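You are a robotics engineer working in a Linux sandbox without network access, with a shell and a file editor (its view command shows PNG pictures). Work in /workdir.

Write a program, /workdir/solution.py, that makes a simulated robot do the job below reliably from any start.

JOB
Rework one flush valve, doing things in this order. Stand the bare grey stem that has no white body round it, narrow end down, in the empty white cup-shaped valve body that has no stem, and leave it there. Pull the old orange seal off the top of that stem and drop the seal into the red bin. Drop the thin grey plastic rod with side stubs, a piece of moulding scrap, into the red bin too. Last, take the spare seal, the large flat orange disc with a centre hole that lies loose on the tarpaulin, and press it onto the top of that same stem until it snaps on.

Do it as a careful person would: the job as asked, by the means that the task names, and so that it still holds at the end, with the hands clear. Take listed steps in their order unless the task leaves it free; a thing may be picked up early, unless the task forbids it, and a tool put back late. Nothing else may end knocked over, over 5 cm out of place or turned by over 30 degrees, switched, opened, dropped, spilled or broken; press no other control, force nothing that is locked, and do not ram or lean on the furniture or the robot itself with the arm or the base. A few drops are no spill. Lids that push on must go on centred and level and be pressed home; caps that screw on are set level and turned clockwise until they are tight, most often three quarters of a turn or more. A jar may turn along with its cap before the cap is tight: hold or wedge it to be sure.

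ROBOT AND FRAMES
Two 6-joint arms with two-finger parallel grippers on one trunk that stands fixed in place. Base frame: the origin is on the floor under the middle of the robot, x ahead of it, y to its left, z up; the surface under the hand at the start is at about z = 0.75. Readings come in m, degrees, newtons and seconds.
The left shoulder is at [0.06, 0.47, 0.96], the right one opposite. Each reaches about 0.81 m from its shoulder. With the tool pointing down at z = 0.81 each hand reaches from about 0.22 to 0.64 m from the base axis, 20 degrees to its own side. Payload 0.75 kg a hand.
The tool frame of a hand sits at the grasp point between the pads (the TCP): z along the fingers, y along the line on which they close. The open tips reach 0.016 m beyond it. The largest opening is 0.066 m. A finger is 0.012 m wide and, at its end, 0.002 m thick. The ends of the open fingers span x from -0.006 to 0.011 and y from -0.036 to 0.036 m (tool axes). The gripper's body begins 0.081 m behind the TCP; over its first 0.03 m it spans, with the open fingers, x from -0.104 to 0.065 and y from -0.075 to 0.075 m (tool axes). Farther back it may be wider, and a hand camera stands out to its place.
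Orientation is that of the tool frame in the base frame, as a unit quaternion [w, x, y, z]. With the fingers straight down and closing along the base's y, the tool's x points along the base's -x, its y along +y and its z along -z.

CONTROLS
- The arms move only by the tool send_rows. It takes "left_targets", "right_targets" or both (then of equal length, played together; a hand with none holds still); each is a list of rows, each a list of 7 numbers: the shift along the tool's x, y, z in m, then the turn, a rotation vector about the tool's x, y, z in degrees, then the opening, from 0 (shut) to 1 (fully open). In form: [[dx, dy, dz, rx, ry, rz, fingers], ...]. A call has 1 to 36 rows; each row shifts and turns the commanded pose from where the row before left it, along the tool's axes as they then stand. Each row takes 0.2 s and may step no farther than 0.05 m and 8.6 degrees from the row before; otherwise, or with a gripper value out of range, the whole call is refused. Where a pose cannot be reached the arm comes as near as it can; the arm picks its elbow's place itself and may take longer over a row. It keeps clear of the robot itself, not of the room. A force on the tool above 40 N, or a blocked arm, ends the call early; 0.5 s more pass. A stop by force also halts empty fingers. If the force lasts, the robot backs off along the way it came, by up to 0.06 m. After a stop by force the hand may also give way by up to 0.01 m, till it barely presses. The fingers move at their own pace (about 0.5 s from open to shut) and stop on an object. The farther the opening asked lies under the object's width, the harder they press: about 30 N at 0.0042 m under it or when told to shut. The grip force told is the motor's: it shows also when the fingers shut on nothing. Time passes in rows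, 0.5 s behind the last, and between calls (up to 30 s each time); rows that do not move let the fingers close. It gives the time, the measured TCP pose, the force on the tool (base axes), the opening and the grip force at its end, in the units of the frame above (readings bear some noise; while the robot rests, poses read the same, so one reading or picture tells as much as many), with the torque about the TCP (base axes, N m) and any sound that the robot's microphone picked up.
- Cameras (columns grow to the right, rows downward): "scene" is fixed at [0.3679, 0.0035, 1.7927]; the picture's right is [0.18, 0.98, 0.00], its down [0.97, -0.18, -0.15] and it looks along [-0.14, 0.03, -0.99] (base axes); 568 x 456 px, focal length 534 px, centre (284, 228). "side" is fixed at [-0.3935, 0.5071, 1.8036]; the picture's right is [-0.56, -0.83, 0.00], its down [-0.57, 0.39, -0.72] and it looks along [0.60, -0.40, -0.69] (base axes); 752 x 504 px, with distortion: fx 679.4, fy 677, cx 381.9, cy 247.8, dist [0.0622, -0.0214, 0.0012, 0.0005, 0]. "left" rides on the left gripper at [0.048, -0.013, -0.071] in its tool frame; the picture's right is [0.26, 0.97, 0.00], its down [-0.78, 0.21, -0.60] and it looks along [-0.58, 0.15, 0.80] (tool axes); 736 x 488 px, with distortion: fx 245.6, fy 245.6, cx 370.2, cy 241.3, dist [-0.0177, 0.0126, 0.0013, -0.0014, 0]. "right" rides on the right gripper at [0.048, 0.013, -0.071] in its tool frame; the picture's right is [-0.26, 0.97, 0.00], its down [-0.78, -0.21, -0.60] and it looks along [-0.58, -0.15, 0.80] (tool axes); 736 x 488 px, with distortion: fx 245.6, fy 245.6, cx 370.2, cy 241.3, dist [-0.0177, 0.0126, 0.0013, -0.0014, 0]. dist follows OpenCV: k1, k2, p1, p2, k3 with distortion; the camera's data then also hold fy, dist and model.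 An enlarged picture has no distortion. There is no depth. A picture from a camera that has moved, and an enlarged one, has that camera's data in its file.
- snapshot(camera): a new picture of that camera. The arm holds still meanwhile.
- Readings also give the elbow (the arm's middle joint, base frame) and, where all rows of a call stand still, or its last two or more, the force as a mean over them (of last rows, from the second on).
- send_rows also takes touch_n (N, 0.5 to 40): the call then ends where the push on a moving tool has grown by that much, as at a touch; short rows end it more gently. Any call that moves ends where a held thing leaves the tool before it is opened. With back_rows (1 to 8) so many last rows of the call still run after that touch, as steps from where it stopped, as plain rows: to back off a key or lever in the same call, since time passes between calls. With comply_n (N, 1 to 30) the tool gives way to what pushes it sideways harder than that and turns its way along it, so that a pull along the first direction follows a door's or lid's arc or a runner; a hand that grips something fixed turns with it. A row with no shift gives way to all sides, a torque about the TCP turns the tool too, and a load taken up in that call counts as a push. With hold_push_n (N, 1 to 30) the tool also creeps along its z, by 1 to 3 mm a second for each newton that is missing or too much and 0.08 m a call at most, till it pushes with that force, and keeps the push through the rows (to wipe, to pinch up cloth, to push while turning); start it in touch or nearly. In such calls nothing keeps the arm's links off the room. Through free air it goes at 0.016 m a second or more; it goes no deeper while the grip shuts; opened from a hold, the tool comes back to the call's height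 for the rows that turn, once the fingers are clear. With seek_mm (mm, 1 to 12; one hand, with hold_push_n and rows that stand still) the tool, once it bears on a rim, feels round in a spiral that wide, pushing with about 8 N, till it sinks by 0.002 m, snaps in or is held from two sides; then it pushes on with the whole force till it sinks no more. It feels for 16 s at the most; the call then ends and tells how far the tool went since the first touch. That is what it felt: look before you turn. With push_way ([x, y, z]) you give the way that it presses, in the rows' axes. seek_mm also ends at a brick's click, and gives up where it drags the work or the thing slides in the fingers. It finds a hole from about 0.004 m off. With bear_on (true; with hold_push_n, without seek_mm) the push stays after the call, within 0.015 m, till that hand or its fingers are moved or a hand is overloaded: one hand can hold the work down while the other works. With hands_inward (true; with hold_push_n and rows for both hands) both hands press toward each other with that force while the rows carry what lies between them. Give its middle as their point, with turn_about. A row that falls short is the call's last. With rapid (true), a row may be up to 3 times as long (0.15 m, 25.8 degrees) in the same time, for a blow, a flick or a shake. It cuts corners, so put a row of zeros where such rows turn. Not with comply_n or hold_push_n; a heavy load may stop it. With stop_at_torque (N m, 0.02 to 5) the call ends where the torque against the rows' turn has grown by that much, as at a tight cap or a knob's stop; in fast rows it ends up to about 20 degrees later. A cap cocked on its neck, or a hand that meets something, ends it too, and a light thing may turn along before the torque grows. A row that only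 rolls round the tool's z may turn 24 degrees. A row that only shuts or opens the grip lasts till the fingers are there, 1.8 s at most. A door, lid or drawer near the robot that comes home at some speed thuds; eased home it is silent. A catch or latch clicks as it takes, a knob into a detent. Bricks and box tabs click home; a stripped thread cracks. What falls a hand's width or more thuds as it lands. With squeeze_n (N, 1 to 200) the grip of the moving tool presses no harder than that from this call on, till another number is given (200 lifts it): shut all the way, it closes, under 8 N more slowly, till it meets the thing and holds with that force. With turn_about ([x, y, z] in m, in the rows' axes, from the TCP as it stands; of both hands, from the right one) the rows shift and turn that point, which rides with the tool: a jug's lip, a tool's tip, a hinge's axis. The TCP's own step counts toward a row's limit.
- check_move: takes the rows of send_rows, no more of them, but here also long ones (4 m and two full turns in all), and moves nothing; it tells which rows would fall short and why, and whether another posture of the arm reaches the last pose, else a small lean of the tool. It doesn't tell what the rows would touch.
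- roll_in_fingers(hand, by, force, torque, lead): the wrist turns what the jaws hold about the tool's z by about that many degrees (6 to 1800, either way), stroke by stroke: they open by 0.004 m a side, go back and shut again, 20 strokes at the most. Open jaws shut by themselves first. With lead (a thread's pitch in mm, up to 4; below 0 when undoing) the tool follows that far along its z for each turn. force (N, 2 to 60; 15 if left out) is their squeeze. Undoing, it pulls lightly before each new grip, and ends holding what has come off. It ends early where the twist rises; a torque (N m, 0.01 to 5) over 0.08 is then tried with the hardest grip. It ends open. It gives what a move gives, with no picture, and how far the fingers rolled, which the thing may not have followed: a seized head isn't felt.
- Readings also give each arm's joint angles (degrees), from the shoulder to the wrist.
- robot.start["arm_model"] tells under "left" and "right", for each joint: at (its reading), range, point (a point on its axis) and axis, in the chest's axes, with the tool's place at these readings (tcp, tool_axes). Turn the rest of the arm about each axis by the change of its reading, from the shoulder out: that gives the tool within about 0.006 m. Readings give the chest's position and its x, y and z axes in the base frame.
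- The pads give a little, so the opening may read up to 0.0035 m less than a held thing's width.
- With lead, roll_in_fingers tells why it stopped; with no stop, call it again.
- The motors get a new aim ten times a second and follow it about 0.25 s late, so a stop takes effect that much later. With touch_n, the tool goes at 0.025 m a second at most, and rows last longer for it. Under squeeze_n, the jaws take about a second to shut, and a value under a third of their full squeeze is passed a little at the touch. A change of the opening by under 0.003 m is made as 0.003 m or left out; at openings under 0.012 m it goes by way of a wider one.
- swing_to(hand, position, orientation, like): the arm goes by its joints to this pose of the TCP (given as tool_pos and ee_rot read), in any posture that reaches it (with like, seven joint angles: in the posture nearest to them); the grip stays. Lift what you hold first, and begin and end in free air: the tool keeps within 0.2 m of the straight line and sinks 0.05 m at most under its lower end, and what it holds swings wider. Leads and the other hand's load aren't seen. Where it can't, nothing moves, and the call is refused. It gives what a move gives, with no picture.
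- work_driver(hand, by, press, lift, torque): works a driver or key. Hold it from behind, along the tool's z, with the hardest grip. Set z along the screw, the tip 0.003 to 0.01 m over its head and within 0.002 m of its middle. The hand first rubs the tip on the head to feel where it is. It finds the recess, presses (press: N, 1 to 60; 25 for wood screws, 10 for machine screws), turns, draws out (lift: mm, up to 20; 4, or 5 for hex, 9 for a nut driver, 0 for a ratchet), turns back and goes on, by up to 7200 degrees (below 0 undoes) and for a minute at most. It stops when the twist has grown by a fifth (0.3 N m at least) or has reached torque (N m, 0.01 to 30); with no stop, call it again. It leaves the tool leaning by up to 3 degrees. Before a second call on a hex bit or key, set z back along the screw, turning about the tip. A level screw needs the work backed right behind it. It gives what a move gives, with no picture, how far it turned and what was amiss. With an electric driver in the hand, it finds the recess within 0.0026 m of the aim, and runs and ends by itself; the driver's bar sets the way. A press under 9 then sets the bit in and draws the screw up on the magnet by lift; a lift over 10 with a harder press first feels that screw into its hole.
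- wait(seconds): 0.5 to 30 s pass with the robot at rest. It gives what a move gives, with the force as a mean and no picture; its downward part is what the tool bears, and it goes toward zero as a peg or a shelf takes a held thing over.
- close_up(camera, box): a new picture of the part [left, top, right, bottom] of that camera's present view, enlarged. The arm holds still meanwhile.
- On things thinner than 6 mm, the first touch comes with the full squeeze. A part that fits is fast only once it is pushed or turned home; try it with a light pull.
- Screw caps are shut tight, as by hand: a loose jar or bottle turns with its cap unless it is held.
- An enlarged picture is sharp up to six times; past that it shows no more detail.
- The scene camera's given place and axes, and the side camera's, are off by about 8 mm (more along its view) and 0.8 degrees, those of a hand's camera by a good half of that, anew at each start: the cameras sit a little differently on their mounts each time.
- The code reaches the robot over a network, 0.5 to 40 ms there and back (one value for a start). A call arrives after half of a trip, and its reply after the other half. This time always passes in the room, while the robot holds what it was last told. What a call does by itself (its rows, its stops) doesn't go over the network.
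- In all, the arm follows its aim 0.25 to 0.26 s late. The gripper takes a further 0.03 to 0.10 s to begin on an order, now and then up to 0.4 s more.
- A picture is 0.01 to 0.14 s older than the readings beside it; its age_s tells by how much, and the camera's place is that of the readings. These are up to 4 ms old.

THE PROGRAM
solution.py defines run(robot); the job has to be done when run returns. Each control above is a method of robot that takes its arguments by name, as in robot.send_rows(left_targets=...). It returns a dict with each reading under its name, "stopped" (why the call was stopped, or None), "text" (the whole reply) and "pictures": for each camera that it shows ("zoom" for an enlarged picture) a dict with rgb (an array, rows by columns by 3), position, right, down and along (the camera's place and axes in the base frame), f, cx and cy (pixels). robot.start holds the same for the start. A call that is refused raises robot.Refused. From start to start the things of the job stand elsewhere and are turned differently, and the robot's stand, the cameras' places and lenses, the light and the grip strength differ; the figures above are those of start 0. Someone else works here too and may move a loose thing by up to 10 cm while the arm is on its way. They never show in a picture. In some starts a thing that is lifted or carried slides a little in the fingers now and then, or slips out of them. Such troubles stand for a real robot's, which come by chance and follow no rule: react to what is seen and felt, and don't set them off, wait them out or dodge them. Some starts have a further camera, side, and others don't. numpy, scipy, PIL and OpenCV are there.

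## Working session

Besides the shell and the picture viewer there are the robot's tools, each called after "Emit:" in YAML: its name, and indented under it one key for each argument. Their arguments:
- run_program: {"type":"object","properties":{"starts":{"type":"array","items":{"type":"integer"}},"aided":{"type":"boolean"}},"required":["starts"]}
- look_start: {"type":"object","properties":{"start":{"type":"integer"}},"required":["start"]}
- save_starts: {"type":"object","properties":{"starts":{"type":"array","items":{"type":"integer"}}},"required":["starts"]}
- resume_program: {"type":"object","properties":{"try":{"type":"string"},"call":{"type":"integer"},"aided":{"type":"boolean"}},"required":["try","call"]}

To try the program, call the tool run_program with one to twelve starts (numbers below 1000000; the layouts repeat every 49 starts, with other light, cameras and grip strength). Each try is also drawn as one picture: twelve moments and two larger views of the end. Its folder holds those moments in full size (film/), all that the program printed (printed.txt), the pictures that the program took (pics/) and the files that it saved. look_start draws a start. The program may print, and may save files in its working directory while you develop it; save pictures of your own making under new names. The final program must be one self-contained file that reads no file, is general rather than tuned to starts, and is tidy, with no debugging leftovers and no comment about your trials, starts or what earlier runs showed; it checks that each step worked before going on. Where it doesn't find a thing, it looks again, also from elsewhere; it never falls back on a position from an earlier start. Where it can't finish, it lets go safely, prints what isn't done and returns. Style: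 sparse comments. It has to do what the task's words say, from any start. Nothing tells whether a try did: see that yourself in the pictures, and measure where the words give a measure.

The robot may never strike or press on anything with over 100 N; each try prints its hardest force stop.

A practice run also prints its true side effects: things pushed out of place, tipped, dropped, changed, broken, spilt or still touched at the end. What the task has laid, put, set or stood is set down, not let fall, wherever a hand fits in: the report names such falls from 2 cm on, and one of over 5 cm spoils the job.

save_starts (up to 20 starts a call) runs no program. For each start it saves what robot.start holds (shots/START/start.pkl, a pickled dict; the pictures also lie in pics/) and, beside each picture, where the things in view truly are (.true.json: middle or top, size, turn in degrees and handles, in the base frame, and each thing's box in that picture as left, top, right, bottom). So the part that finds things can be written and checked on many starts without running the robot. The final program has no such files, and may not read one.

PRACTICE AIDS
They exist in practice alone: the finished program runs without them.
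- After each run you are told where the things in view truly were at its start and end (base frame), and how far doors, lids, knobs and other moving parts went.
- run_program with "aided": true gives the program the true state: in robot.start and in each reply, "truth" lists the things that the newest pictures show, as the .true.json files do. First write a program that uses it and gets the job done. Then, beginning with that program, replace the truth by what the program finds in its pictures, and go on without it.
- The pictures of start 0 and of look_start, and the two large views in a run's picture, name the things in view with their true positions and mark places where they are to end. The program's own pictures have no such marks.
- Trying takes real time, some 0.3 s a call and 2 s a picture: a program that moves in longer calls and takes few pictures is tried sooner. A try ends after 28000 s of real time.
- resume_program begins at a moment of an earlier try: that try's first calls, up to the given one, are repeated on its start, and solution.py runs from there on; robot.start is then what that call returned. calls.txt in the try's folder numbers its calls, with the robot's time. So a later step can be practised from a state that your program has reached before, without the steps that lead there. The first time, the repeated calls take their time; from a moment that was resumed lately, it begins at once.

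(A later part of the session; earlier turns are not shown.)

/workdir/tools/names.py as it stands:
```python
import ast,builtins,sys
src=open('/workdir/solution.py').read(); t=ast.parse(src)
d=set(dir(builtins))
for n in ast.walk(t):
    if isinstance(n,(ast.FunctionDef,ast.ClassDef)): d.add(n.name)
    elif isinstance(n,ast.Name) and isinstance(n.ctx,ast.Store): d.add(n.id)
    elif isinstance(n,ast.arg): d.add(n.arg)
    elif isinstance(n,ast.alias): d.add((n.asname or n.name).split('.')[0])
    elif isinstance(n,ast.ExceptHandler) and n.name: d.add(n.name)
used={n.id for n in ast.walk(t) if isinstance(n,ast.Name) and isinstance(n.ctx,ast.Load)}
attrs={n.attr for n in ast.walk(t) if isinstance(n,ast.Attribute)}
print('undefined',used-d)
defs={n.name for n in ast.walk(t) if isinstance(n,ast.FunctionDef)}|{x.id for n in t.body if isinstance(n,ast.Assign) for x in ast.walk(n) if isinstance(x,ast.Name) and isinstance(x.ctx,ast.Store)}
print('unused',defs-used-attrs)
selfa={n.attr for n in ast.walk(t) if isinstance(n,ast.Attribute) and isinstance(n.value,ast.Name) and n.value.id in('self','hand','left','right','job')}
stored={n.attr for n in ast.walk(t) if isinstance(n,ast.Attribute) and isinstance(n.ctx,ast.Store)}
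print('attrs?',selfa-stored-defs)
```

```bash
cd /workdir && wc -l src/*.py && cat mk.sh && cat src/e_job.py
```

```text
   76 src/a_head.py
  372 src/b_vision.py
  253 src/c_hand.py
  177 src/d_plan.py
  743 src/e_job.py
  119 src/z_debug.py
 1740 total
#!/bin/bash
# ./mk.sh [final|truth|trace] [extra.py]
cd /workdir
cat src/[a-y]_*.py > solution.py
if [ "$1" != final ]; then
  [ "$1" = truth ] && echo "DEBUG_TRUTH = True" >> solution.py || echo "DEBUG_TRUTH = False" >> solution.py
  [ -n "$2" ] && cat $2 >> solution.py
  cat src/z_debug.py >> solution.py
fi
python3 -m py_compile solution.py


# ---------------------------------------------------------------- the job

CARRY_HEIGHT = TABLE + 0.385
SEAL_OVER_RIM = SEAL.height - CUP.height
FLOAT_UNDER_SEAL = 0.056
PEG_OVER_FLANGE = SEAL.height - FLANGE.height + SEAL_THICKNESS / 2
RESTING_OVER_PEG = 0.0015 + SEAL_THICKNESS / 2
SHALLOW = 0.008
LOOKOUTS = ((0.36, 0.22), (0.28, 0.1), (0.46, 0.36), (0.22, 0.36), (0.3, 0.55))
TRIES = 12


class Job:
    """The steps. Each can be begun again from wherever a trouble has left things."""

    def __init__(self, robot):
        self.link = Link(robot)
        self.left, self.right = Hand(self.link, "left"), Hand(self.link, "right")
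        self.cameras = [name for name in ("scene", "side") if name in robot.start["pictures"]]
        self.seen, self.taken, self.troubles = {}, set(), 0
        self.valve = self.home = self.sighting = None
        self.load = self.held = self.grasp = None
        self.fell = self.snapped = False

    @property
    def crown(self):
        """The round part that the stem has on top."""
        return FLANGE if "old seal" in self.taken and not self.snapped else SEAL

    @property
    def over_rim(self):
        return (self.crown.height - CUP.height) * UP

    # -- getting about

    def rise(self, hand, height=CLEAR_HEIGHT):
        """Go up to a clear height, drawing the arm in where it is too stretched for that."""
        if hand.place[2] < height - 0.02:
            place = hand.place * FLAT + height * UP
            while hand.stretch(place, hand.axes) > STRETCH:
                place = place - 0.01 * bearing(hand.heading(place))
            hand.move(place + 0.01 * UP)

    def point_down(self, hand):
        """Bring a wrist that is bent past straight back to its usual posture."""
        if hand.past_straight:
            heading = hand.heading(hand.place)
            hand.move(hand.aim + max(0, 1.0 - hand.place[2]) * UP)
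            hand.swing(hand.shoulder * FLAT + 0.42 * bearing(heading) + 1.1 * UP, tool(heading, 30))

    def park(self, hand):
        heading = -0.15 * np.sign(hand.shoulder[1])
        place = hand.shoulder * FLAT + 0.25 * bearing(heading) + (CARRY_HEIGHT + 0.01) * UP
        if norm(hand.aim - place) > 0.001:
            self.rise(hand)
            axes = self.carrying_axes(heading) if hand is self.left and self.load == "stem" else tool(heading, 5)
            hand.move(place, axes, step=0.04)

    def pitch_for(self, point, least=10, axis=UP):
        hand = self.left
        for pitch in range(least, 55, 5):
            axes = tilt_to(axis) @ tool(hand.heading(point), pitch)
            if max(hand.stretch(point + 0.02 * UP - back * axes[:, 2], axes) for back in (0, 0.07)) < STRETCH:
                break
        return pitch

    def enter(self, height):
        hand, grasp = self.left, self.grasp
        self.rise(hand)
        hand.move(grasp.entry + 0.01 * UP, grasp.axes)
        low = grasp.place + 0.03 * UP
        share = np.clip((height - 0.03) / (grasp.entry[2] - low[2]), 0, 1)
        hand.track(low + share * (grasp.entry - low), grasp.axes, np.clip(1.5 * grasp.clearance, 0.02, 0.04), 0.005)

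    def leave(self):
        hand, grasp = self.left, self.grasp
        hand.ease()
        hand.track(hand.place + 0.03 * UP, grasp.axes, 0.008, 0.01)
        hand.track(grasp.entry, grasp.axes, np.clip(1.5 * grasp.clearance, 0.02, 0.04), 0.015)

    # -- finding things

    def find(self, name, view):
        if name == "bin":
            return find_bin(view)
        if name in ("stem", "bare stem", "cup"):
            area = BENCH if self.valve is None else around(self.valve, 0.17)
            return first(find_round(view, {"stem": SEAL, "bare stem": FLANGE, "cup": CUP}[name], area))
        fallen = name in self.taken
        area = WIDE_BENCH if fallen else BENCH
        if name == "sprue":
            things, radius = [rod for rod in find_rods(view, area) if rod.rank > 0.4], 0.012
        else:
            things, radius = find_round(view, SPARE, area), 0.035
            if fallen and painted_share(view, "orange", self.valve + SEAL_OVER_RIM * UP, 0.012) > 0.4:
                return SimpleNamespace(centre=self.valve + SEAL_OVER_RIM * UP, binned=False, clutter=())
        stem = self.find("bare stem", view)
        for thing in things:
            thing.stem, thing.red = stem, painted_share(view, "red", thing.centre, radius)
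            thing.binned = thing.red > 0.7
            thing.clutter = clutter_round(view, thing.centre) if fallen or name == "spare" else ()
        binned = [thing for thing in things if thing.binned and fallen and name != "spare"]
        loose = [thing for thing in things if thing.red < (0.25 if name == "sprue" else 0.7)]
        if name != "sprue" and "spare" in self.seen:
            loose.sort(key=lambda disc: norm(disc.centre - self.seen["spare"].centre))
        return first(binned + (loose[1:] if name == "old seal" else loose))

    def views(self, roam):
        """Views of the bench; after repeated troubles the later viewpoints come first."""
        hand, points = self.left, list(self.cameras)
        if roam and not self.load:
            points += [np.array([x, y, 1.17]) for x, y in LOOKOUTS]
        skip = max(0, self.troubles - 1) % len(points) if roam else 0
        for point in points[skip:] + points[:skip]:
            if isinstance(point, str):
                self.park(hand)
                yield View(self.link.snapshot(point))
            else:
                self.rise(hand)
                hand.move(point, tool(hand.heading(point), 12), step=0.04)
                yield hand.look()

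    def glance(self, *names, roam=False):
        """The named things as the fixed cameras show them (None if not); roaming adds the hand's."""
        things = dict.fromkeys(names)
        for view in self.views(roam):
            for name in names:
                things[name] = things[name] or self.find(name, view)
                if things[name]:
                    self.seen[name] = things[name]
            if all(things.values()):
                break
        return list(things.values())

    def survey(self, *names):
        return [need(thing, f"the {name} can't be found")
                for name, thing in zip(names, self.glance(*names, roam=True))]

    def hover(self, part, guess, axes=None, **how):
        """Look for the stem's top from just above it."""
        hand = self.left
        axes = tool(hand.heading(guess), self.pitch_for(guess, 5)) if axes is None else axes
        self.rise(hand)
        hand.move(guess - 0.07 * axes[:, 2] + (0.02 + SEAL.height - part.height) * UP, axes)
        return hand.locate(part, guess, 0.045, **how)

    def seated(self):
        """The stem's top, if the stem is seen to stand at full depth in the cup."""
        top = self.hover(self.crown, self.valve + self.over_rim)
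        if not top:
            top = self.hover(self.crown, self.survey("stem" if self.crown is SEAL else "bare stem")[0].centre)
        rim = top and self.left.locate(CUP, top.centre - self.over_rim, 0.012, 0.3, tilt="known")
        if rim and norm(top.centre - self.over_rim - rim.centre) < 0.02:
            self.valve = top.centre - self.over_rim
            return top
        return None

    def valve_top(self):
        return need(self.seated(), "the stem does not stand in the cup").centre

    # -- holding by a rim

    def note_held(self, part, centre, axis=UP):
        hand = self.left
        self.held = SimpleNamespace(part=part, offset=hand.axes.T @ (centre - hand.place), axis=hand.axes.T @ axis)

    def look_at_held(self, span=0.012):
        """Look at the rim in the left hand and note how it lies in the fingers."""
        hand, held = self.left, self.held
        found = hand.locate(held.part, hand.place + hand.axes @ held.offset, span, 0.45, hand.axes @ held.axis, "free")
        if found:
            self.note_held(held.part, found.centre, found.axis)
        return found

    def held_seal(self, span=0.012):
        need(self.left.holding and self.left.gap > 0.045, "the seal has left the fingers")
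        return need(self.look_at_held(span), "the seal does not lie right in the fingers")

    def level_pose(self, centre, axes):
        """The tool pose, nearest to these axes, that holds the seal level at this centre."""
        axes = tilt_to(axes @ self.held.axis).T @ axes
        return centre - axes @ self.held.offset, axes

    def carrying_axes(self, heading):
        return self.level_pose(UP, tool(heading, degrees_between(self.held.axis, -UP)))[1]

    def grip_top(self, part, guess, axes, shallow=0.0, **how):
        """Take the standing stem by the rim of its seal or flange, that much nearer to the fingertips."""
        hand = self.left
        hand.opening = 1
        found = need(self.hover(part, guess, axes, **how), "the stem is not where it was")
        for back, slack in ((0.05, 0.002), (0.027, 0.0012)):
            hand.track(found.centre - axes @ (PAD + [0, 0, back]), axes, 0.015, slack)
            found = need(hand.locate(part, found.centre, 0.012, **how), "the stem has moved")
        hand.track(found.centre - axes @ (PAD + [0, 0, shallow]), axes, 0.006, 0.001 + 0.001 * UP)
        hand.fingers(0)
        self.note_held(part, found.centre, how.get("axis", UP))
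        self.grasp = SimpleNamespace(place=hand.place, axes=axes, entry=hand.place + 0.05 * UP, clearance=0)
        need(0.05 < hand.gap < 0.061, "the stem is not in the fingers")
        return found.centre

    def let_go_top(self):
        """Open and draw back with the rim kept midway between the fingers, as a pad could catch and lift it."""
        hand = self.left
        hand.ease()
        self.load = None
        hand.fingers(1)
        axes, floor = hand.axes, np.inf
        rim = hand.place + axes @ self.held.offset
        for _ in range(12):
            found = hand.locate(self.held.part, rim, 0.012, 0.35, tilt="known")
            if not found:
                break
            rim, floor = found.centre, min(floor, found.centre[2])
            _, aside, depth = axes.T @ (rim - hand.place)
            lifted = rim[2] - floor
            if depth > 0.012 and lifted < 0.002:
                break
            advance = lifted + 0.002 if lifted > 0.002 else -0.008 * (abs(aside) < 0.0012)
            hand.track(hand.place + axes @ [0, aside, advance], axes, 0.005, 0.0008 + 0.001 * UP)
        hand.track(hand.place - 0.025 * axes[:, 2] + 0.01 * UP, axes, 0.008, 0.006)

    # -- the stem

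    def stand_stem(self):
        if not self.load:
            if self.valve is not None and self.seated():
                return
            self.lift_stem()
        self.left.lean = self.sighting.lean
        self.insert(self.sighting.rim + self.cup_shift())
        self.valve_top()

    def lift_stem(self):
        hand = self.left
        stem, cup = (thing.centre for thing in self.survey("stem", "cup"))
        heading = hand.heading(stem)
        for pitch in range(self.pitch_for(stem + 0.015 * bearing(heading)), 60, 5):
            lifted = stem * FLAT + CARRY_HEIGHT * UP
            while hand.stretch(lifted, tool(heading, pitch)) > STRETCH:
                lifted = lifted - 0.01 * bearing(heading)
            passes = off_segment(cup, stem, lifted) > min(0.085, norm((cup - stem) * FLAT) - 0.005)
            if passes and hand.stretch(cup * FLAT + CARRY_HEIGHT * UP, tool(hand.heading(cup), pitch)) < STRETCH:
                break
        self.sight_cup(cup, pitch)
        self.grip_top(SEAL, stem, tool(heading, pitch))
        self.load = "stem"
        self.grasp.entry = lifted
        hand.move(hand.place + 0.035 * UP, step=0.01)
        hand.move(lifted)

    def sight_cup(self, guess, pitch):
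        """Find the cup's rim with the empty hand, since the stem will hide it from that camera."""
        hand, cup = self.left, first(self.glance("cup"))
        axes = tool(hand.heading(guess), pitch)
        corners = guess + box_points((-0.045, 0.045), (-0.045, 0.045), (-0.11, 0))
        for back in np.arange(0, 0.25, 0.02):
            place = guess * FLAT + CLEAR_HEIGHT * UP - back * bearing(hand.heading(guess))
            view = hand.view(hand.picture, place, axes)
            if view.inside(view.project(corners)).all():
                break
        hand.move(place, axes)
        rim = need(hand.locate(CUP, guess, 0.05), "the cup is not where it was").centre
        hand.track(place + (rim - guess) * FLAT, axes, 0.03, 0.006)
        rim = need(hand.locate(CUP, rim, 0.012), "the cup has moved").centre
        self.sighting = SimpleNamespace(cup=cup, rim=rim, lean=hand.lean)
        need(norm(self.cup_shift()) < 0.005, "the cup has moved")

    def cup_shift(self):
        """How far the fixed cameras show the cup to have moved since the hand looked at it."""
        if not self.sighting.cup:
            return np.zeros(3)
        return need(first(self.glance("cup")), "the cup can't be found").centre - self.sighting.cup.centre

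    def insert(self, rim):
        hand = self.left
        axes, seat = self.carrying_axes(hand.heading(rim)), rim + self.over_rim
        hand.move(seat * FLAT + CARRY_HEIGHT * UP, axes)
        gripped = self.held.axis
        self.held_seal()
        if degrees_between(gripped, self.held.axis) < 3:
            self.held.axis = gripped
        place, axes = self.level_pose(seat, axes)
        hand.track(place + 0.14 * UP, axes, 0.015, 0.0015 + 0.005 * UP)
        hand.track(place + 0.04 * UP, axes, 0.015, 0.0015 + 0.005 * UP)
        self.settle(seat, axes)

    def settle(self, top, axes, came=np.zeros(3)):
        """Let the held stem down into the hole in the cup's floor; where it misses, lift it and aim anew.

        A cup that has tipped against the stem is righted by going back the way that it came."""
        hand, aside = self.left, np.zeros(3)
        for k in range(10):
            hand.bear_down(top + aside - axes @ self.held.offset, axes, 6)
            held = self.look_at_held()
            proud = (hand.place + hand.axes @ self.held.offset - top)[2]
            if proud < (0.006 if held else 0.002) and not (held and degrees_between(held.axis, UP) > 5):
                self.valve = top - self.over_rim
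                return self.let_go_top()
            hand.ease()
            hand.track(hand.place + 0.012 * UP, axes, 0.006, 0.003)
            self.look_at_held()
            rim = hand.locate(CUP, top - self.over_rim, 0.02, 0.25, tilt="known")
            if rim and abs(rim.centre + self.over_rim - top)[2] < 0.006:
< truncated lines 325-443 >
...0.02) * UP
        while hand.stretch(entry, axes) > STRETCH:
            entry = entry + 0.01 * towards
        self.rise(hand, CLEAR_HEIGHT + 0.02)
        hand.move(entry, axes)
        hand.move(place + 0.008 * UP)
        need(not bin_has_moved(View(self.link.snapshot("scene")), reject_bin), "the bin has moved")
        need(hand.holding, "the fingers are empty")
        self.load = None
        hand.fingers(1)
        hand.move(entry + 0.02 * UP)

    def scrap(self, name, take):
        if self.troubles or not self.load:
            self.survey("bin")
        if not self.load:
            piece, = self.survey(name)
            if piece.binned:
                return
            take(name, piece)
        self.drop_in_bin()
        piece = self.find(name, first(self.views(roam=False)))
        need(not piece or piece.binned, f"the {name} has missed the bin")

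    def bin_seal(self):
        self.scrap("old seal", self.take_seal)

    def bin_sprue(self):
        self.scrap("sprue", self.take_sprue)

    # -- flat things

    def pinch(self, name, centre):
        hand = self.left
        hand.fingers(0)
        self.grasp.place = hand.place
        self.note_held(SEAL, centre)
        need(hand.holding, f"the {name} is not in the fingers")
        self.load = name
        self.taken.add(name)

    def let_go_flat(self):
        self.left.ease(0)
        self.load = None
        self.left.fingers(self.grasp.gap / FULL_GAP)
        self.leave()

    def locate_sprue(self, rod, span):
        for found in find_rods(self.left.zoom(rod.centre, 0.06 + span), around(rod.centre, 0.06 + span), 0.04):
            found.axis = found.axis * np.sign(found.axis @ rod.axis)
            unseen = max(0, SPRUE_LENGTH - found.length) / 2
            found.centre += found.axis * np.clip((rod.centre - found.centre) @ found.axis, -unseen, unseen)
            if norm(found.centre - rod.centre) < span and degrees_between(found.axis, rod.axis) < 10:
                return found
        raise Trouble("the sprue is not where it was")

    def take_sprue(self, name, guess):
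        hand = self.left
        place = guess.centre * FLAT + CLEAR_HEIGHT * UP
        while hand.stretch(place, tool(hand.heading(place), 0)) > STRETCH:
            place = place - 0.01 * bearing(hand.heading(place))
        hand.move(place, tool(hand.heading(place), 0))
        rod = self.locate_sprue(guess, 0.045)
        shift = rod.centre - guess.centre
        room = Room(self.seen["bin"], guess.stem.centre if guess.stem else self.valve - shift, guess.clutter, shift)
        self.grasp = grasp = room.choose(hand, rod_grasps(hand, rod, room))
        need(grasp.clearance > 0, "there is no room to take the sprue")
        hand.opening = grasp.gap / FULL_GAP
        self.enter(0.08)
        for height, span in ((0.035, 0.025), (0.018, 0.012)):
            rod = self.locate_sprue(rod, span)
            place = rod.centre + grasp.from_rod
            hand.track(place + height * UP, grasp.axes, 0.012, 0.0015 + 0.003 * UP)
        hand.touch_down(place, grasp.axes)
        if grasp.rake is not None:
            hand.track(hand.place + grasp.rake, grasp.axes, 0.005, 0.005)
            self.leave()
            raise Trouble("the sprue had to be raked into the open first")
        self.pinch(name, rod.centre)
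        self.leave()

    def take_seal(self, name, disc):
        """Take a loose seal from the table, or from the stem's top if it has fallen there."""
        hand, centre = self.left, disc.centre
        if centre[2] > TABLE + CUP.height:
            disc = need(self.hover(SEAL, centre, tilt="free"), f"the {name} is not where it was")
            axes = tilt_to(disc.axis) @ tool(hand.heading(centre), self.pitch_for(centre, axis=disc.axis))
            self.grip_top(SEAL, disc.centre, axes, SHALLOW, axis=disc.axis, tilt="free")
            self.load = name
            self.taken.add(name)
            self.leave()
            return
        shift = (self.valve - disc.stem.centre) * FLAT if disc.stem else np.zeros(3)
        if norm(shift) > 0.035:
            self.valve, shift = self.valve - shift, np.zeros(3)
        room, centre = Room(self.seen["bin"], self.valve - shift, disc.clutter, shift), centre + shift
        above = self.valve + (SEAL_OVER_RIM + 0.1) * UP
        least = next((pitch for pitch in range(-5, 25, 5) if hand.reaches(above, tool(hand.heading(above), pitch))), 25)
        upright = range(least, max(least, 0) + 11, 5)
        self.grasp = room.choose(hand, disc_grasps(hand, centre, upright))
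        if self.grasp.clearance < 0.012:
            centre = self.draw_out(name, centre, room, max(least, 0))
            self.grasp = room.choose(hand, disc_grasps(hand, centre, upright))
        self.pinch_seal(name, centre)
        self.leave()

    def pinch_seal(self, name, centre):
        hand, grasp = self.left, self.grasp
        need(grasp.clearance > 0, f"there is no room to take the {name}")
        hand.opening = 1
        self.enter(0.12)
        for height, span, slack in ((0.06, 0.045, 0.003), (0.03, 0.015, 0.002), (0.016, 0.01, 0.001)):
            centre = need(hand.locate(SPARE, centre, span), f"the {name} is not where it was").centre
            place = centre - SPARE.height * UP + grasp.offset
            hand.track(place + height * UP, grasp.axes, 0.012, slack + 0.003 * UP)
        hand.touch_down(place, grasp.axes)
        self.pinch(name, centre)

    def draw_out(self, name, centre, room, pitch):
        """A leaning hand holds a seal by the fingers' corners only, so it just brings it low into the open."""
        hand = self.left
        self.grasp = grasp = room.choose(hand, disc_grasps(hand, centre, range(-45, 51, 5)))
        if grasp.clearance < 0.012 and norm((centre - self.valve) * FLAT) < 0.13:
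            top = self.valve_top()
            self.slide_valve(top, top + out_of_the_way(room, hand, centre))
            raise Trouble(f"the valve had to be slid away from the {name} first")
        shift = into_the_open(room, hand, grasp, centre, pitch)
        self.pinch_seal(name, centre)
        hand.track(grasp.place + 0.008 * UP, grasp.axes, slack=0.003)
        hand.track(grasp.place + 0.008 * UP + shift, grasp.axes, 0.008, 0.004)
        grasp.entry = room.way_in(hand, grasp.place + shift + 0.03 * UP, grasp.axes, grasp.gap)[1]
        grasp.place = grasp.place + shift
        hand.bear_down(grasp.place, grasp.axes, 4)
        need(hand.holding, f"the {name} has left the fingers")
        self.let_go_flat()
        return centre + shift

    # -- the spare seal

    def vantage(self, flange, height, share):
        """The nearest pose at this height from which that share of the flange shows past seal and fingers."""
        hand = self.left
        place, axes = self.level_pose(flange + height * UP, tool(hand.heading(flange), 0))
        view, fingers = hand.view(hand.picture, place, axes), finger_points(hand.gap)
        clear = np.pad(np.ones(view.size[::-1] - 12, "f4"), 6)
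        shapes = [fingers[side * fingers[:, 1] > 0] @ axes.T + place for side in (-1, 1)]
        for shape in (*shapes, flange + height * UP + circle(0.03, 24)):
            cv2.fillConvexPoly(clear, cv2.convexHull(view.project(shape).astype("i4")), 0)

        def cost(shift):
            shown = sample(clear, view.project(flange - shift + circle(0.026 + height / 10, 48))).mean()
            return norm(shift) + max(0, share - shown) + 5 * max(0, hand.stretch(place + shift, axes) - STRETCH)

        shifts = [far * bearing(k * np.pi / 18) for far in np.arange(0.02, 0.15, 0.005) for k in range(36)]
        return place + min(shifts, key=cost), axes

    def approach_peg(self):
        """Look at the bare stem past the held seal, from nearer each time."""
        hand, flange = self.left, self.valve + self.over_rim
        self.rise(hand, CLEAR_HEIGHT + 0.02)
        self.held_seal()
        hand.move(*self.vantage(flange, 0.095, 0.9))
        flange = need(hand.locate(FLANGE, flange, 0.04, 0.5), "the stem is not where it was").centre
        self.held_seal()
        for height, share in ((0.05, 0.85), (0.042, 0.62)):
            hand.track(*self.vantage(flange, height, share), 0.02, 0.003)
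            found = share > 0.8 and hand.locate(FLANGE, flange, 0.012, 0.65)
            found = found or hand.locate(FLANGE, flange, 0.012, 0.55 * share, tilt="known")
            need(found or share < 0.8, "the stem has moved")
            flange = found.centre if found else flange
        self.valve = flange - self.over_rim
        return flange + PEG_OVER_FLANGE * UP

    def press_on(self, peg):
        """Land the seal's hole on the peg till it sinks onto it, then press; False if it is upside down."""
        hand = self.left
        axes, drift, refusals = tool(hand.heading(peg), 0), np.zeros(3), 0
        for landing in range(20):
            for gap in (0.006, 0.0035)[landing > 0:]:
                above = peg - drift + (RESTING_OVER_PEG + gap) * UP
                hand.track(*self.level_pose(above, axes), 0.012, 0.0006 + 0.0006 * UP)
                found = find_peg(self.held_seal(0.003), peg[2])
                need(found or gap < 0.006, "the peg is not seen under the seal")
                peg = found.centre if found else peg
            place, axes = self.level_pose(peg - drift + RESTING_OVER_PEG * UP, axes)
            free = hand.bear_down(place, axes, 6, until="snap")
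            seal = self.held_seal(0.003)
            if not has_sunk(seal):
                peg = peg * FLAT + (seal.centre[2] - RESTING_OVER_PEG) * UP
                miss = off_peg(seal, peg[2])
                drift = np.clip(drift + 0.4 * miss, -0.0015, 0.0015)
                if norm(miss) < 0.002:
                    hand.push(free + 14, "snap")
                    seal = self.held_seal(0.003)
            if has_sunk(seal):
                hand.push(free + 27 + 3 * refusals, "snap")
            hand.ease()
            if "snap" in self.link.heard:
                return True
            refusals += has_sunk(seal) and has_sunk(self.held_seal(0.003))
            if refusals > (0 if self.fell else 3):
                return False
        raise Trouble("the spare seal does not snap on")

    def turn_over(self):
        """Take the seal off the peg with the hand leaning back, stand it on edge and lay it over."""
        hand, top = self.left, self.valve + SEAL_OVER_RIM * UP
        self.let_go_top()
        for swivel in np.radians(range(0, 121, 15)):
            axes = tool(hand.heading(top) + swivel, -35)
            if hand.reaches(top + 0.025 * UP - 0.07 * axes[:, 2], axes):
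                break
        self.grip_top(SEAL, top, axes, SHALLOW)
        self.load = "spare"
        self.leave()
        room = Room(self.seen["bin"], top, self.seen["spare"].clutter)
        self.grasp = grasp = room.choose(hand, disc_grasps(hand, top + 0.15 * bearing(0.5), [48]))
        need(grasp.clearance > 0, "there is no room to turn the spare seal over")
        self.enter(0.06)
        hand.bear_down(grasp.place + 0.02 * UP, grasp.axes, 5)
        arc = [SEAL_RADIUS * (np.cos(a) * bearing(grasp.heading) + np.sin(a) * UP)
               for a in np.radians(np.minimum(range(83, 171, 5), 155))]
        self.load, edge = None, hand.place - arc[0] - 0.001 * UP
        for centre in arc:
            hand.nudge((edge + centre - hand.place) * (FLAT if hand.force[2] > 18 else 1), grasp.axes)
        self.let_go_flat()

    def fit_spare(self):
        if not self.snapped:
            if self.load:
                self.fell = self.fell or not self.look_at_held()
                self.put_back()
            self.take_seal("spare", *self.survey("spare"))
            peg = self.approach_peg()
            self.link.heard = ""
            try:
                if not self.press_on(peg):
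                    self.turn_over()
                    raise Trouble("the spare seal was upside down")
            finally:
                if "snap" in self.link.heard:
                    self.snapped, self.load = True, None
            self.let_go_top()
        self.slide_home()

    # -- beginning, troubles and the end

    def prepare(self):
        for hand in (self.right, self.left):
            hand.calibrate()
            self.park(hand)
            if hand.mount.fit < 0.8:
                hand.calibrate()

    def recover(self):
        """Get both hands clear. What the left one carries stays in it, but a stem goes back into its cup."""
        hand = self.left
        if not hand.holding or (self.load != "sprue" and hand.gap < 0.045):
            self.fell, self.load = self.fell or self.load == "spare", None
        hand.ease()
        self.point_down(hand)
        if hand.holding and not self.load and hand.place[2] > TABLE + CUP.height:
            self.let_go_top()
        if self.load == "stem":
            hand.track(hand.place * FLAT + CARRY_HEIGHT * UP, hand.axes, 0.015, 0.02)
        elif hand.place[2] < TABLE + SEAL.height:
            if not self.load and hand.holding:
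                hand.fingers(1)
            if hand.place[2] < TABLE + FLANGE.height - 0.02 and norm((hand.place - self.grasp.place) * FLAT) < 0.17:
                self.leave()
            else:
                hand.track(hand.place + 0.05 * UP, hand.axes, 0.01, 0.01)
        self.rise(hand)
        if not self.load:
            hand.fingers(1)
        self.withdraw_right()
        if self.load == "stem" and self.valve is not None:
            self.stand_stem()

    def put_back(self):
        self.enter(0.03)
        self.left.bear_down(self.grasp.place, self.grasp.axes, 4)
        if self.grasp.place[2] > TABLE + CUP.height:
            self.let_go_top()
        else:
            self.let_go_flat()

    def finish(self):
        if self.load:
            self.put_back()
        self.park(self.left)

    def attempt(self, step, troubled=False):
        for self.troubles in range(TRIES):
            try:
                if troubled or self.troubles:
                    self.recover()
                step()
                return True
            except Trouble as trouble:
                print(f"Trouble: {trouble}.")
        return False


def run(robot):
    job = Job(robot)
    steps = [("getting ready", job.prepare),
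             ("standing the stem in its body", job.stand_stem),
             ("pulling the old seal off", job.pull_seal),
             ("dropping the old seal into the bin", job.bin_seal),
             ("sliding the valve back to its place", job.slide_home),
             ("dropping the sprue into the bin", job.bin_sprue),
             ("pressing the spare seal on", job.fit_spare)]
    while steps and job.attempt(steps[0][1]):
        steps.pop(0)
    left_over = [name for name, _ in steps]
    if not job.attempt(job.finish, troubled=bool(steps)):
        left_over.append("taking the hands away")
    print("Not done: " + "; ".join(left_over) + "." if left_over else "Done.")
```

```bash
cd /workdir && sed -n 322,446p src/e_job.py
```

```text
        def awkwardness(swivel, pitch):
            axes = tool(hand.heading((top + spot) / 2) + np.radians(swivel), pitch)
            stretch = max(hand.stretch(end + 0.02 * UP - back * axes[:, 2], axes)
                          for end, back in ((top, 0.07), (top, 0), (spot, 0.03), (spot, 0)))
            across = norm(np.cross(axes[:, 1], way))
            return 50 * max(0, stretch - STRETCH) + across ** 2 + abs(pitch - 10) / 100 + abs(swivel) / 500, axes

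        axes = min((awkwardness(*pose) for pose in product(range(-90, 91, 10), range(0, 50, 5))),
                   key=lambda option: option[0])[1]
        top = self.grip_top(self.crown, top, axes, SHALLOW)
        self.load, shift = "stem", (spot - top) * FLAT
        # It is eased up only while moving: an aim wound up at rest would jerk it out of the cup's hole.
        for place in np.linspace(hand.place, hand.place + shift, int(norm(shift) / 0.005) + 2)[1:]:
            hand.nudge(place + 0.0015 * UP - hand.place, axes)
        self.settle(top + shift, axes, way)
        return self.valve_top()

    def hold_float(self, top):
        hand = self.right
        heading = hand.heading(top)

        def pose(back):
            axes = tool(hand.heading(top), 82)
            return (top - FLOAT_UNDER_SEAL * UP - axes @ PAD
                    - back * (bearing(hand.heading(top)) - 0.3 * UP)), axes

        hand.move(top - 0.3 * bearing(heading) + 0.1 * UP, tool(heading, 35), step=0.04)
        hand.swing(*pose(0.15))
        hand.move(*pose(0.11))
        for back, span in ((0.1, 0.08), (0.075, 0.035), (0.05, 0.02), (0.038, 0.012)):
            found = need(hand.locate(SEAL_FROM_BELOW, top, span, 0.35), "the right hand can't see the stem")
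            need(abs((found.centre - top) @ hand.axes[:, 2]) < 0.004 + span / 2, "the stem is not where it was")
            top = found.centre
            hand.track(*pose(back), 0.012, 0.0015 + 0.006 * UP)
        hand.track(*pose(0.004), 0.007, 0.002 + 0.006 * UP)
        hand.fingers(0)
        need(0.047 < hand.gap < 0.056, "the right hand has missed the float")

    def withdraw_right(self):
        hand = self.right
        if hand.past_straight:
            back = -bearing(hand.heading(hand.place))
            hand.ease()
            hand.fingers(1)
            height = hand.place[2]
            for _ in range(6):
                hand.nudge(0.01 * back + np.clip(height + 0.004 - hand.place[2], 0, 0.012) * UP)
            hand.move(hand.aim + 0.07 * back + 0.06 * UP)
            self.point_down(hand)
        self.park(hand)

    def pull_seal(self):
        """The right hand holds the stem down while the left one pulls."""
        if "old seal" in self.taken:
            return
        left, right = self.left, self.right
        reject_bin, = self.survey("bin")
        spare, rod = self.glance("spare", "sprue")
        loose = [(spare.centre, 0.03)] if spare else []
        loose += [(rod.centre + s * rod.axis, 0.005) for s in np.linspace(-0.05, 0.05, 5)] if rod else []
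        top = self.valve_top()
        spot = work_spot(Room(reject_bin, top), left, right, loose)
        if norm(spot - top) > 0.015:
            top = self.slide_valve(top, spot)
        self.hold_float(top)
        self.grip_top(SEAL, top, tool(left.heading(top), self.pitch_for(top)))
        self.link.heard, seal_start, float_start = "", left.place[2], right.place[2]
        try:
            right.nudge(-0.03 * UP)
            for _ in range(40):
                if "pop" in self.link.heard or left.place[2] - seal_start > 0.008:
                    break
                left.nudge(0.003 * UP)
                if right.place[2] > float_start + 0.001 and norm(right.force) < 34:
                    right.nudge(-0.006 * UP)
        finally:
            if "pop" in self.link.heard:
                self.load = "old seal"
                self.taken.add(self.load)
        need(self.load, "the old seal does not come off")
        left.track(left.place + 0.03 * UP, left.axes, 0.01, 0.01)
        self.rise(left, CLEAR_HEIGHT + 0.03)
        self.withdraw_right()

    def slide_home(self):
        top = self.valve_top()
        if self.home is not None and norm((top - self.home) * FLAT) > 0.018:
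            top = self.slide_valve(top, self.home * FLAT + top[2] * UP)
            need(norm((top - self.home) * FLAT) < 0.03, "the valve is not back in its place")

    # -- the bin

    def drop_in_bin(self):
        """Let go as low as the gripper's body can stay above the rim."""
        hand, reject_bin = self.left, self.seen["bin"]
        towards = unit((hand.shoulder - reject_bin.centre) * FLAT)
        target = reject_bin.centre + 0.035 * towards + BIN_SIZE[2] * UP
        over_rim = 0.06 if self.load == "sprue" else 0.028
        for pitch in range(25, 60, 5):
            axes = tool(hand.heading(target), pitch)
            place = target - axes @ self.held.offset * FLAT + (over_rim - (HAND_BODY @ axes[2]).min()) * UP
            if hand.stretch(place, axes) < STRETCH:
                break
        entry = place * FLAT + (CLEAR_HEIGHT + 0.02) * UP
        while hand.stretch(entry, axes) > STRETCH:
            entry = entry + 0.01 * towards
        self.rise(hand, CLEAR_HEIGHT + 0.02)
        hand.move(entry, axes)
        hand.move(place + 0.008 * UP)
        need(not bin_has_moved(View(self.link.snapshot("scene")), reject_bin), "the bin has moved")
        need(hand.holding, "the fingers are empty")
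        self.load = None
        hand.fingers(1)
        hand.move(entry + 0.02 * UP)

    def scrap(self, name, take):
        if self.troubles or not self.load:
            self.survey("bin")
        if not self.load:
            piece, = self.survey(name)
            if piece.binned:
                return
            take(name, piece)
        self.drop_in_bin()
        piece = self.find(name, first(self.views(roam=False)))
```

```bash
cd /workdir && cat src/c_hand.py
```

```text
# ---------------------------------------------------------------- moving

UPPER_ARM, FOREARM, WRIST, CRANK = 0.3058, 0.30, 0.20, 11.23
STRETCH = 0.57
PAD = np.array([0.003, 0, 0])
TIP, FULL_GAP = 0.016, 0.066


def tool(heading, pitch):
    """Tool axes that lean from straight down toward a heading (radians) by pitch (degrees)."""
    return turn(heading * UP) @ turn([0, -np.radians(pitch), 0]) @ np.diag([-1.0, 1, -1])


def posture(shoulder, place, axes):
    """Where elbow and wrist lie for a tool pose, and how far the arm is stretched and bent."""
    wrist = place - WRIST * axes[:, 2]
    span = wrist - shoulder
    out, stretch = unit(span * FLAT), norm(span)
    cosine = (stretch ** 2 + UPPER_ARM ** 2 - FOREARM ** 2) / (2 * stretch * UPPER_ARM)
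    upper = np.arctan2(span @ out, span[2]) - np.arccos(min(cosine, 1))
    elbow = shoulder + UPPER_ARM * (np.sin(upper) * out + np.cos(upper) * UP)
    hinge = np.cross(wrist - elbow, axes[:, 2])
    return SimpleNamespace(
        wrist=wrist, elbow=elbow, stretch=stretch, heading=np.arctan2(out[1], out[0]),
        upper=np.degrees(upper), lower=degrees_between(wrist - elbow, UP),
        bend=degrees_between(wrist - elbow, axes[:, 2]),
        twist=degrees_between(hinge, np.cross(UP, out)), roll=degrees_between(hinge, axes[:, 1]))


class Link:
    """Calls the robot, and keeps its newest readings and the sounds that it has heard."""

    def __init__(self, robot):
        self.robot, self.readings, self.heard = robot, robot.start, ""

    def call(self, control, **arguments):
        try:
            reply = getattr(self.robot, control)(**arguments)
        except self.robot.Refused as refusal:
            raise Trouble(f"{control} was refused: {refusal}") from None
        if "left_tool_pos" in reply:
            self.readings = reply
        self.heard += "".join(line for line in reply["text"].splitlines() if line.startswith("heard"))
        return reply

    def snapshot(self, camera):
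        return self.call("snapshot", camera=camera)["pictures"][camera]

    def close_up(self, camera, box):
        return self.call("close_up", camera=camera, box=[int(edge) for edge in box])["pictures"]["zoom"]


class Hand:
    """One arm. Its joints stick and sag, so exact moves go in short steps against the readings."""

    def __init__(self, link, side):
        self.link, self.side = link, side
        start = link.robot.start
        self.shoulder = np.add(start["chest position"], start["arm_model"][side]["point"][1])
        self.picture = start["pictures"][side]
        self.aim, self.aim_axes = self.place, self.read_axes
        self.opening = min(1.0, self.gap / FULL_GAP)
        self.lean = np.eye(3)
        camera = View(self.picture)
        self.mount = SimpleNamespace(axes=self.axes.T @ camera.axes, fit=0,
                                     place=self.axes.T @ (camera.place - self.place))

    @property
    def place(self):
        return np.array(self.link.readings[self.side + "_tool_pos"])

    @property
    def force(self):
        return np.array(self.link.readings[self.side + "_contact_force"])

    @property
    def gap(self):
        return self.link.readings[self.side + "_finger_gap"]

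    @property
    def read_axes(self):
        w, x, y, z = self.link.readings[self.side + "_ee_rot"]
        return Rotation.from_quat([x, y, z, w]).as_matrix()

    @property
    def axes(self):
        """The true tool axes: the read ones, put right by what the camera saw of level things."""
        return self.lean @ self.read_axes

    @property
    def holding(self):
        return self.opening == 0 and self.gap > 0.001

    @property
    def past_straight(self):
        return self.link.readings[self.side + "_joint angles"][5] < 5

    def heading(self, point):
        return np.arctan2(point[1] - self.shoulder[1], point[0] - self.shoulder[0])

    def stretch(self, place, axes):
        return posture(self.shoulder, place, axes).stretch

    def reaches(self, place, axes):
        arm = posture(self.shoulder, place, axes)
        return arm.stretch < STRETCH and arm.bend < 116

    def start_afresh(self, trouble=None):
        """After a stop, or a pose out of reach, the robot's rows go on from where the arm has got to."""
        self.aim, self.aim_axes = self.place, self.read_axes
        need(not trouble, f"the {self.side} arm {trouble}")

    def check(self, reply):
        if reply["stopped"]:
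            self.start_afresh("was stopped: " + reply["stopped"])

    def send(self, rows):
        for k in range(0, len(rows), 36):
            self.check(self.link.call("send_rows", **{self.side + "_targets": rows[k:k + 36]}))

    def command(self, aim, aim_axes, step=0.03):
        """Go straight to an aim. The tool turns the short way as seen from the arm, which swings round too."""
        shift, sweep = aim - self.aim, (self.heading(aim) - self.heading(self.aim)) * UP
        start, spin = self.aim_axes, rotvec(self.aim_axes.T @ turn(-sweep) @ aim_axes)
        count = int(max(norm(shift) / step, np.degrees(norm(start.T @ sweep + spin)) / 6,
                        np.degrees(norm(sweep) + norm(spin)) / 8)) + 1
        rows = []
        for share in np.arange(1, count + 1) / count:
            before, self.aim_axes = self.aim_axes, turn(share * sweep) @ start @ turn(share * spin)
            rows.append([*map(float, before.T @ shift / count),
                         *map(float, np.degrees(rotvec(before.T @ self.aim_axes))), float(self.opening)])
        self.aim = np.array(aim, float)
        self.send(rows)

    def move(self, place, axes=None, step=0.03):
        step = min(step, 0.015) if self.holding else step
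        self.command(place, self.aim_axes if axes is None else self.lean.T @ axes, step)
        short = max(norm(self.aim - self.place), 0.25 * norm(rotvec(self.aim_axes.T @ self.read_axes)))
        if short > 0.022:
            self.start_afresh(short > 0.04 and "falls short")

    def nudge(self, shift, axes=None):
        spin = np.zeros(3) if axes is None else rotvec(axes @ self.axes.T)
        self.command(self.aim + shift, turn(0.6 * spin) @ self.aim_axes, 0.012)
        if norm(self.aim - self.place) > 0.075:
            self.start_afresh("does not follow")

    def track(self, place, axes, step=0.008, slack=0.0012):
        """Follow a straight line in steps and come to rest within slack of its end."""
        start = self.place
        count = int(norm(place - start) / step) + 1
        for i in range(1, count + 16):
            error = start + (place - start) * min(1, i / count) - self.place
            if i > count:
                near = abs(error) < slack
                if near.all() and norm(rotvec(axes @ self.axes.T)) < 0.012:
                    return
                error = error * np.where(near, 0.4, 1)
            self.nudge(error, axes)

    def bear_down(self, contact, axes, force, until=None):
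        """Sink onto what lies at the contact point and push; returns the unloaded force reading."""
        free = min(self.force[2], 14)
        for _ in range(60):
            height = self.place[2] - contact[2]
            if height > 0.006:
                free = max(free, self.force[2]) if self.force[2] < 16 else free
            free = max(free, 4)
            if self.force[2] > free + force or norm(self.force) > 37 or (until and until in self.link.heard):
                return free
            if height < -0.025:
                break
            steer = 0.7 if self.force[2] < free + 3 else 0
            self.nudge(steer * (contact - self.place) * FLAT - np.clip(height / 3, 0.002, 0.008) * UP,
                       axes if steer else None)
        raise Trouble("nothing was felt under the hand")

    def push(self, force, until):
        """Press straight down till a sound is heard or the force reads this much."""
        for _ in range(30):
            if until in self.link.heard or self.force[2] > force or norm(self.force) > 37:
                return
            self.nudge(-0.002 * UP)

    def ease(self, rest=6):
        """Take a downward push off without lifting."""
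        for _ in range(20):
            if self.force[2] < rest:
                return
            self.nudge(np.clip(0.0004 * self.force[2], 0.002, 0.008) * UP)

    def touch_down(self, contact, axes):
        self.bear_down(contact, axes, 5)
        self.ease(0)

    def swing(self, place, axes):
        """Go by the joints, which may carry the wrist through its straight position."""
        arm = posture(self.shoulder, place, axes)
        like = [np.degrees(arm.heading) * (-1 if self.side == "left" else 1), arm.upper - CRANK, 0,
                arm.lower - arm.upper + CRANK, 0, degrees_between(axes[:, 2], UP) - arm.lower, 0]
        x, y, z, w = map(float, Rotation.from_matrix(axes).as_quat())
        reply = self.link.call("swing_to", hand=self.side, position=[*map(float, place)],
                               orientation=[w, x, y, z], like=[*map(float, like)])
        self.aim, self.aim_axes = np.array(place), axes
        self.check(reply)

    def fingers(self, opening):
        self.opening = opening
        self.send([[0, 0, 0, 0, 0, 0, float(opening)]] * 4)

    def view(self, picture, place=None, axes=None):
        place, axes = (self.place, self.axes) if place is None else (place, axes)
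        return View(picture, axes @ self.mount.axes, place + axes @ self.mount.place)

    def look(self):
        return self.view(self.link.snapshot(self.side))

    def zoom(self, point, radius):
        whole = self.view(self.picture)
        ray = unit(point - whole.place)
        across = unit(np.cross(ray, whole.axes[:, 1]))
        a = np.linspace(0, 2 * np.pi, 13)[:, None]
        uv = whole.project(point + radius * (np.cos(a) * across + np.sin(a) * np.cross(ray, across)))
        low = np.clip(uv.min(0), 0, whole.size - 40)
        high = np.clip(uv.max(0), low + 40, whole.size)
        return self.view(self.link.close_up(self.side, (*low, *high)))

    def locate(self, part, guess, span, least=0.6, axis=UP, tilt="level"):
        """A round part near the guess. Its tilt is "known", "free", or "level" and so shows the hand's lean."""
        depth = part.outline[-1][1]
        view = self.zoom(guess + 0.35 * depth * UP, span + part.outline[1][0] - 0.2 * depth + 0.003)
        found = locate_round(view, part, guess, span, axis, {"known": 5, "level": 3, "free": 0}[tilt])
        if found is None or found.fit < least or degrees_between(found.axis, axis) > (30 if tilt == "free" else 9):
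            return None
        found.view = view
        if tilt == "level":
            correction = tilt_to(found.axis).T
            self.lean = correction @ self.lean
            found.centre = self.place + correction @ (found.centre - self.place)
        return found

    def calibrate(self):
        left, top = self.picture["cx"] - (140 if self.side == "left" else 160), self.picture["cy"] - 141
        views, gaps = [], []
        for opening in (0.3, 1):
            self.fingers(opening)
            view = View(self.link.close_up(self.side, (left, top, left + 300, top + 200)))
            view.axes, view.place = self.read_axes.T @ view.axes, self.read_axes.T @ (view.place - self.place)
            views.append(view)
            gaps.append(self.gap)
        self.mount = max(self.mount, fit_mount(views, gaps), key=lambda mount: mount.fit)
```

```bash
cd /workdir && ./mk.sh trace && python3 tools/names.py; cat src/z_debug.py | head -60
```

```text
undefined {'RESUME'}
unused {'__getattr__'}
attrs? set()

# ---- development tracing
np.set_printoptions(precision=4, suppress=True, linewidth=220)
TR = {}
def _t(h): return f"{h.link.readings['time']:6.1f} {h.side[0].upper()}"
def _mm(v): return np.round(np.asarray(v) * 1e3, 1)
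_call = Link.call
def call(s, control, **k):
    o = _call(s, control, **k)
    for t in o.get("truth") or []: TR[t["name"]] = t
    for l in o["text"].split("\n"):
        if l.startswith("heard") or (o.get("stopped") and not l.startswith(("left", "right", "chest", "time"))): print(f"{s.readings['time']:6.1f}   TEXT call {s.robot.n}", l[:300])
    return o
Link.call = call
def wrap(cls, name, after):
    f = getattr(cls, name)
    def g(s, *a, **k):
        r = f(s, *a, **k); after(s, r, *a, **k); return r
    setattr(cls, name, g)
def truth(robot):
    o = robot.snapshot(camera=CAMS[-1])
    for t in o.get("truth") or []: TR[t["name"]] = t
    if o.get("truth"): print("         truth", *[f"{k}{TR[n]['centre']}/{TR[n]['tilt']}" for k, n in (("stem", "pull-out valve stem"), ("cup", "take-apart flush valve"), ("old", "orange seal"), ("spare", "spare seal"), ("rod", "plastic sprue")) if n in TR])
def pname(p): return [k for k in ("SEAL", "SEAL_FROM_BELOW", "SPARE", "FLANGE", "CUP") if globals()[k] is p][0]
wrap(Hand, "locate", lambda s, r, part, guess, *a, **k: print(_t(s), "locate", pname(part), *((r.centre, "d", _mm(r.centre - guess), "n", np.degrees(r.axis[:2]).round(1), f"fit {r.fit:.2f}") if r else ("NONE", guess))))
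wrap(Hand, "track", lambda s, r, place, *a, **k: print(_t(s), "track", place, "err", _mm(s.place - place), "off", _mm(s.aim - s.place), "F", s.force))
wrap(Hand, "fingers", lambda s, r, g: print(_t(s), "fingers", g, s.gap, s.place, "F", s.force))
LOUD = [0]
wrap(Hand, "nudge", lambda s, r, d, *a: LOUD[0] and print(_t(s), "   nudge", _mm(d), "at", _mm(s.place), "F", s.force))
def loud(cls, name):
    f = getattr(cls, name)
    def g(*a, **k):
        LOUD[0] += 1
        try: return f(*a, **k)
        finally: LOUD[0] -= 1
    setattr(cls, name, g)
loud(Hand, "push")
_hs = has_sunk
def has_sunk(seal):
    r = _hs(seal); r and print("          sunk")
    return r
_fp = find_peg
def find_peg(seal, z):
    r = _fp(seal, z)
    print("          peg", None if r is None else _mm(r.centre - seal.centre))
    return r
wrap(Hand, "bear_down", lambda s, r, c, *a, **k: print(_t(s), "bear", "at", _mm(s.place - c), "free", r, "F", s.force, "off", _mm(s.aim - s.place)))
wrap(Hand, "ease", lambda s, r, *a: print(_t(s), "ease", s.place, "F", s.force))
wrap(Hand, "calibrate", lambda s, r: print(_t(s), "mount", s.mount.place, round(s.mount.fit, 2)))
wrap(Hand, "swing", lambda s, r, *a: print(_t(s), "swing", s.place, s.link.readings[s.side + "_joint angles"]))
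wrap(Job, "glance", lambda s, r, *a, **k: print(_t(s.left), "glance", *[f"{n}{t and t.centre}" for n, t in zip(a, r)]))
wrap(Job, "vantage", lambda s, r, f, *a: print(_t(s.left), "vantage", _mm(r[0] + r[1] @ s.held.offset - f)))
wrap(Job, "let_go_top", lambda s, r, *a: print(_t(s.left), "let go"))
wrap(Job, "recover", lambda s, r: print(_t(s.left), "recovered at call", s.link.robot.n, "load", s.load))
wrap(Job, "locate_sprue", lambda s, r, rod, *a: print(_t(s.left), "sprue", r.centre, "d", _mm(r.centre - rod.centre), f"len {r.length:.4f} ang {degrees_between(r.axis, rod.axis):.1f}"))
wrap(Room, "choose", lambda s, r, h, *a: print(_t(h), "grasp", f"clear {r.clearance:.3f} cost {r.cost:.2f} gap {r.gap:.3f} z", r.axes[:, 2], "y", r.axes[:, 1], "entry", _mm(r.entry - r.place)))
if DEBUG_TRUTH:
    for _n in ("insert", "slide_valve", "hold_float", "withdraw_right", "seated", "leave", "recover", "turn_over"):
        wrap(Job, _n, lambda s, r, *a, **k: truth(s.link.robot))
import pickle, base64, zlib
```

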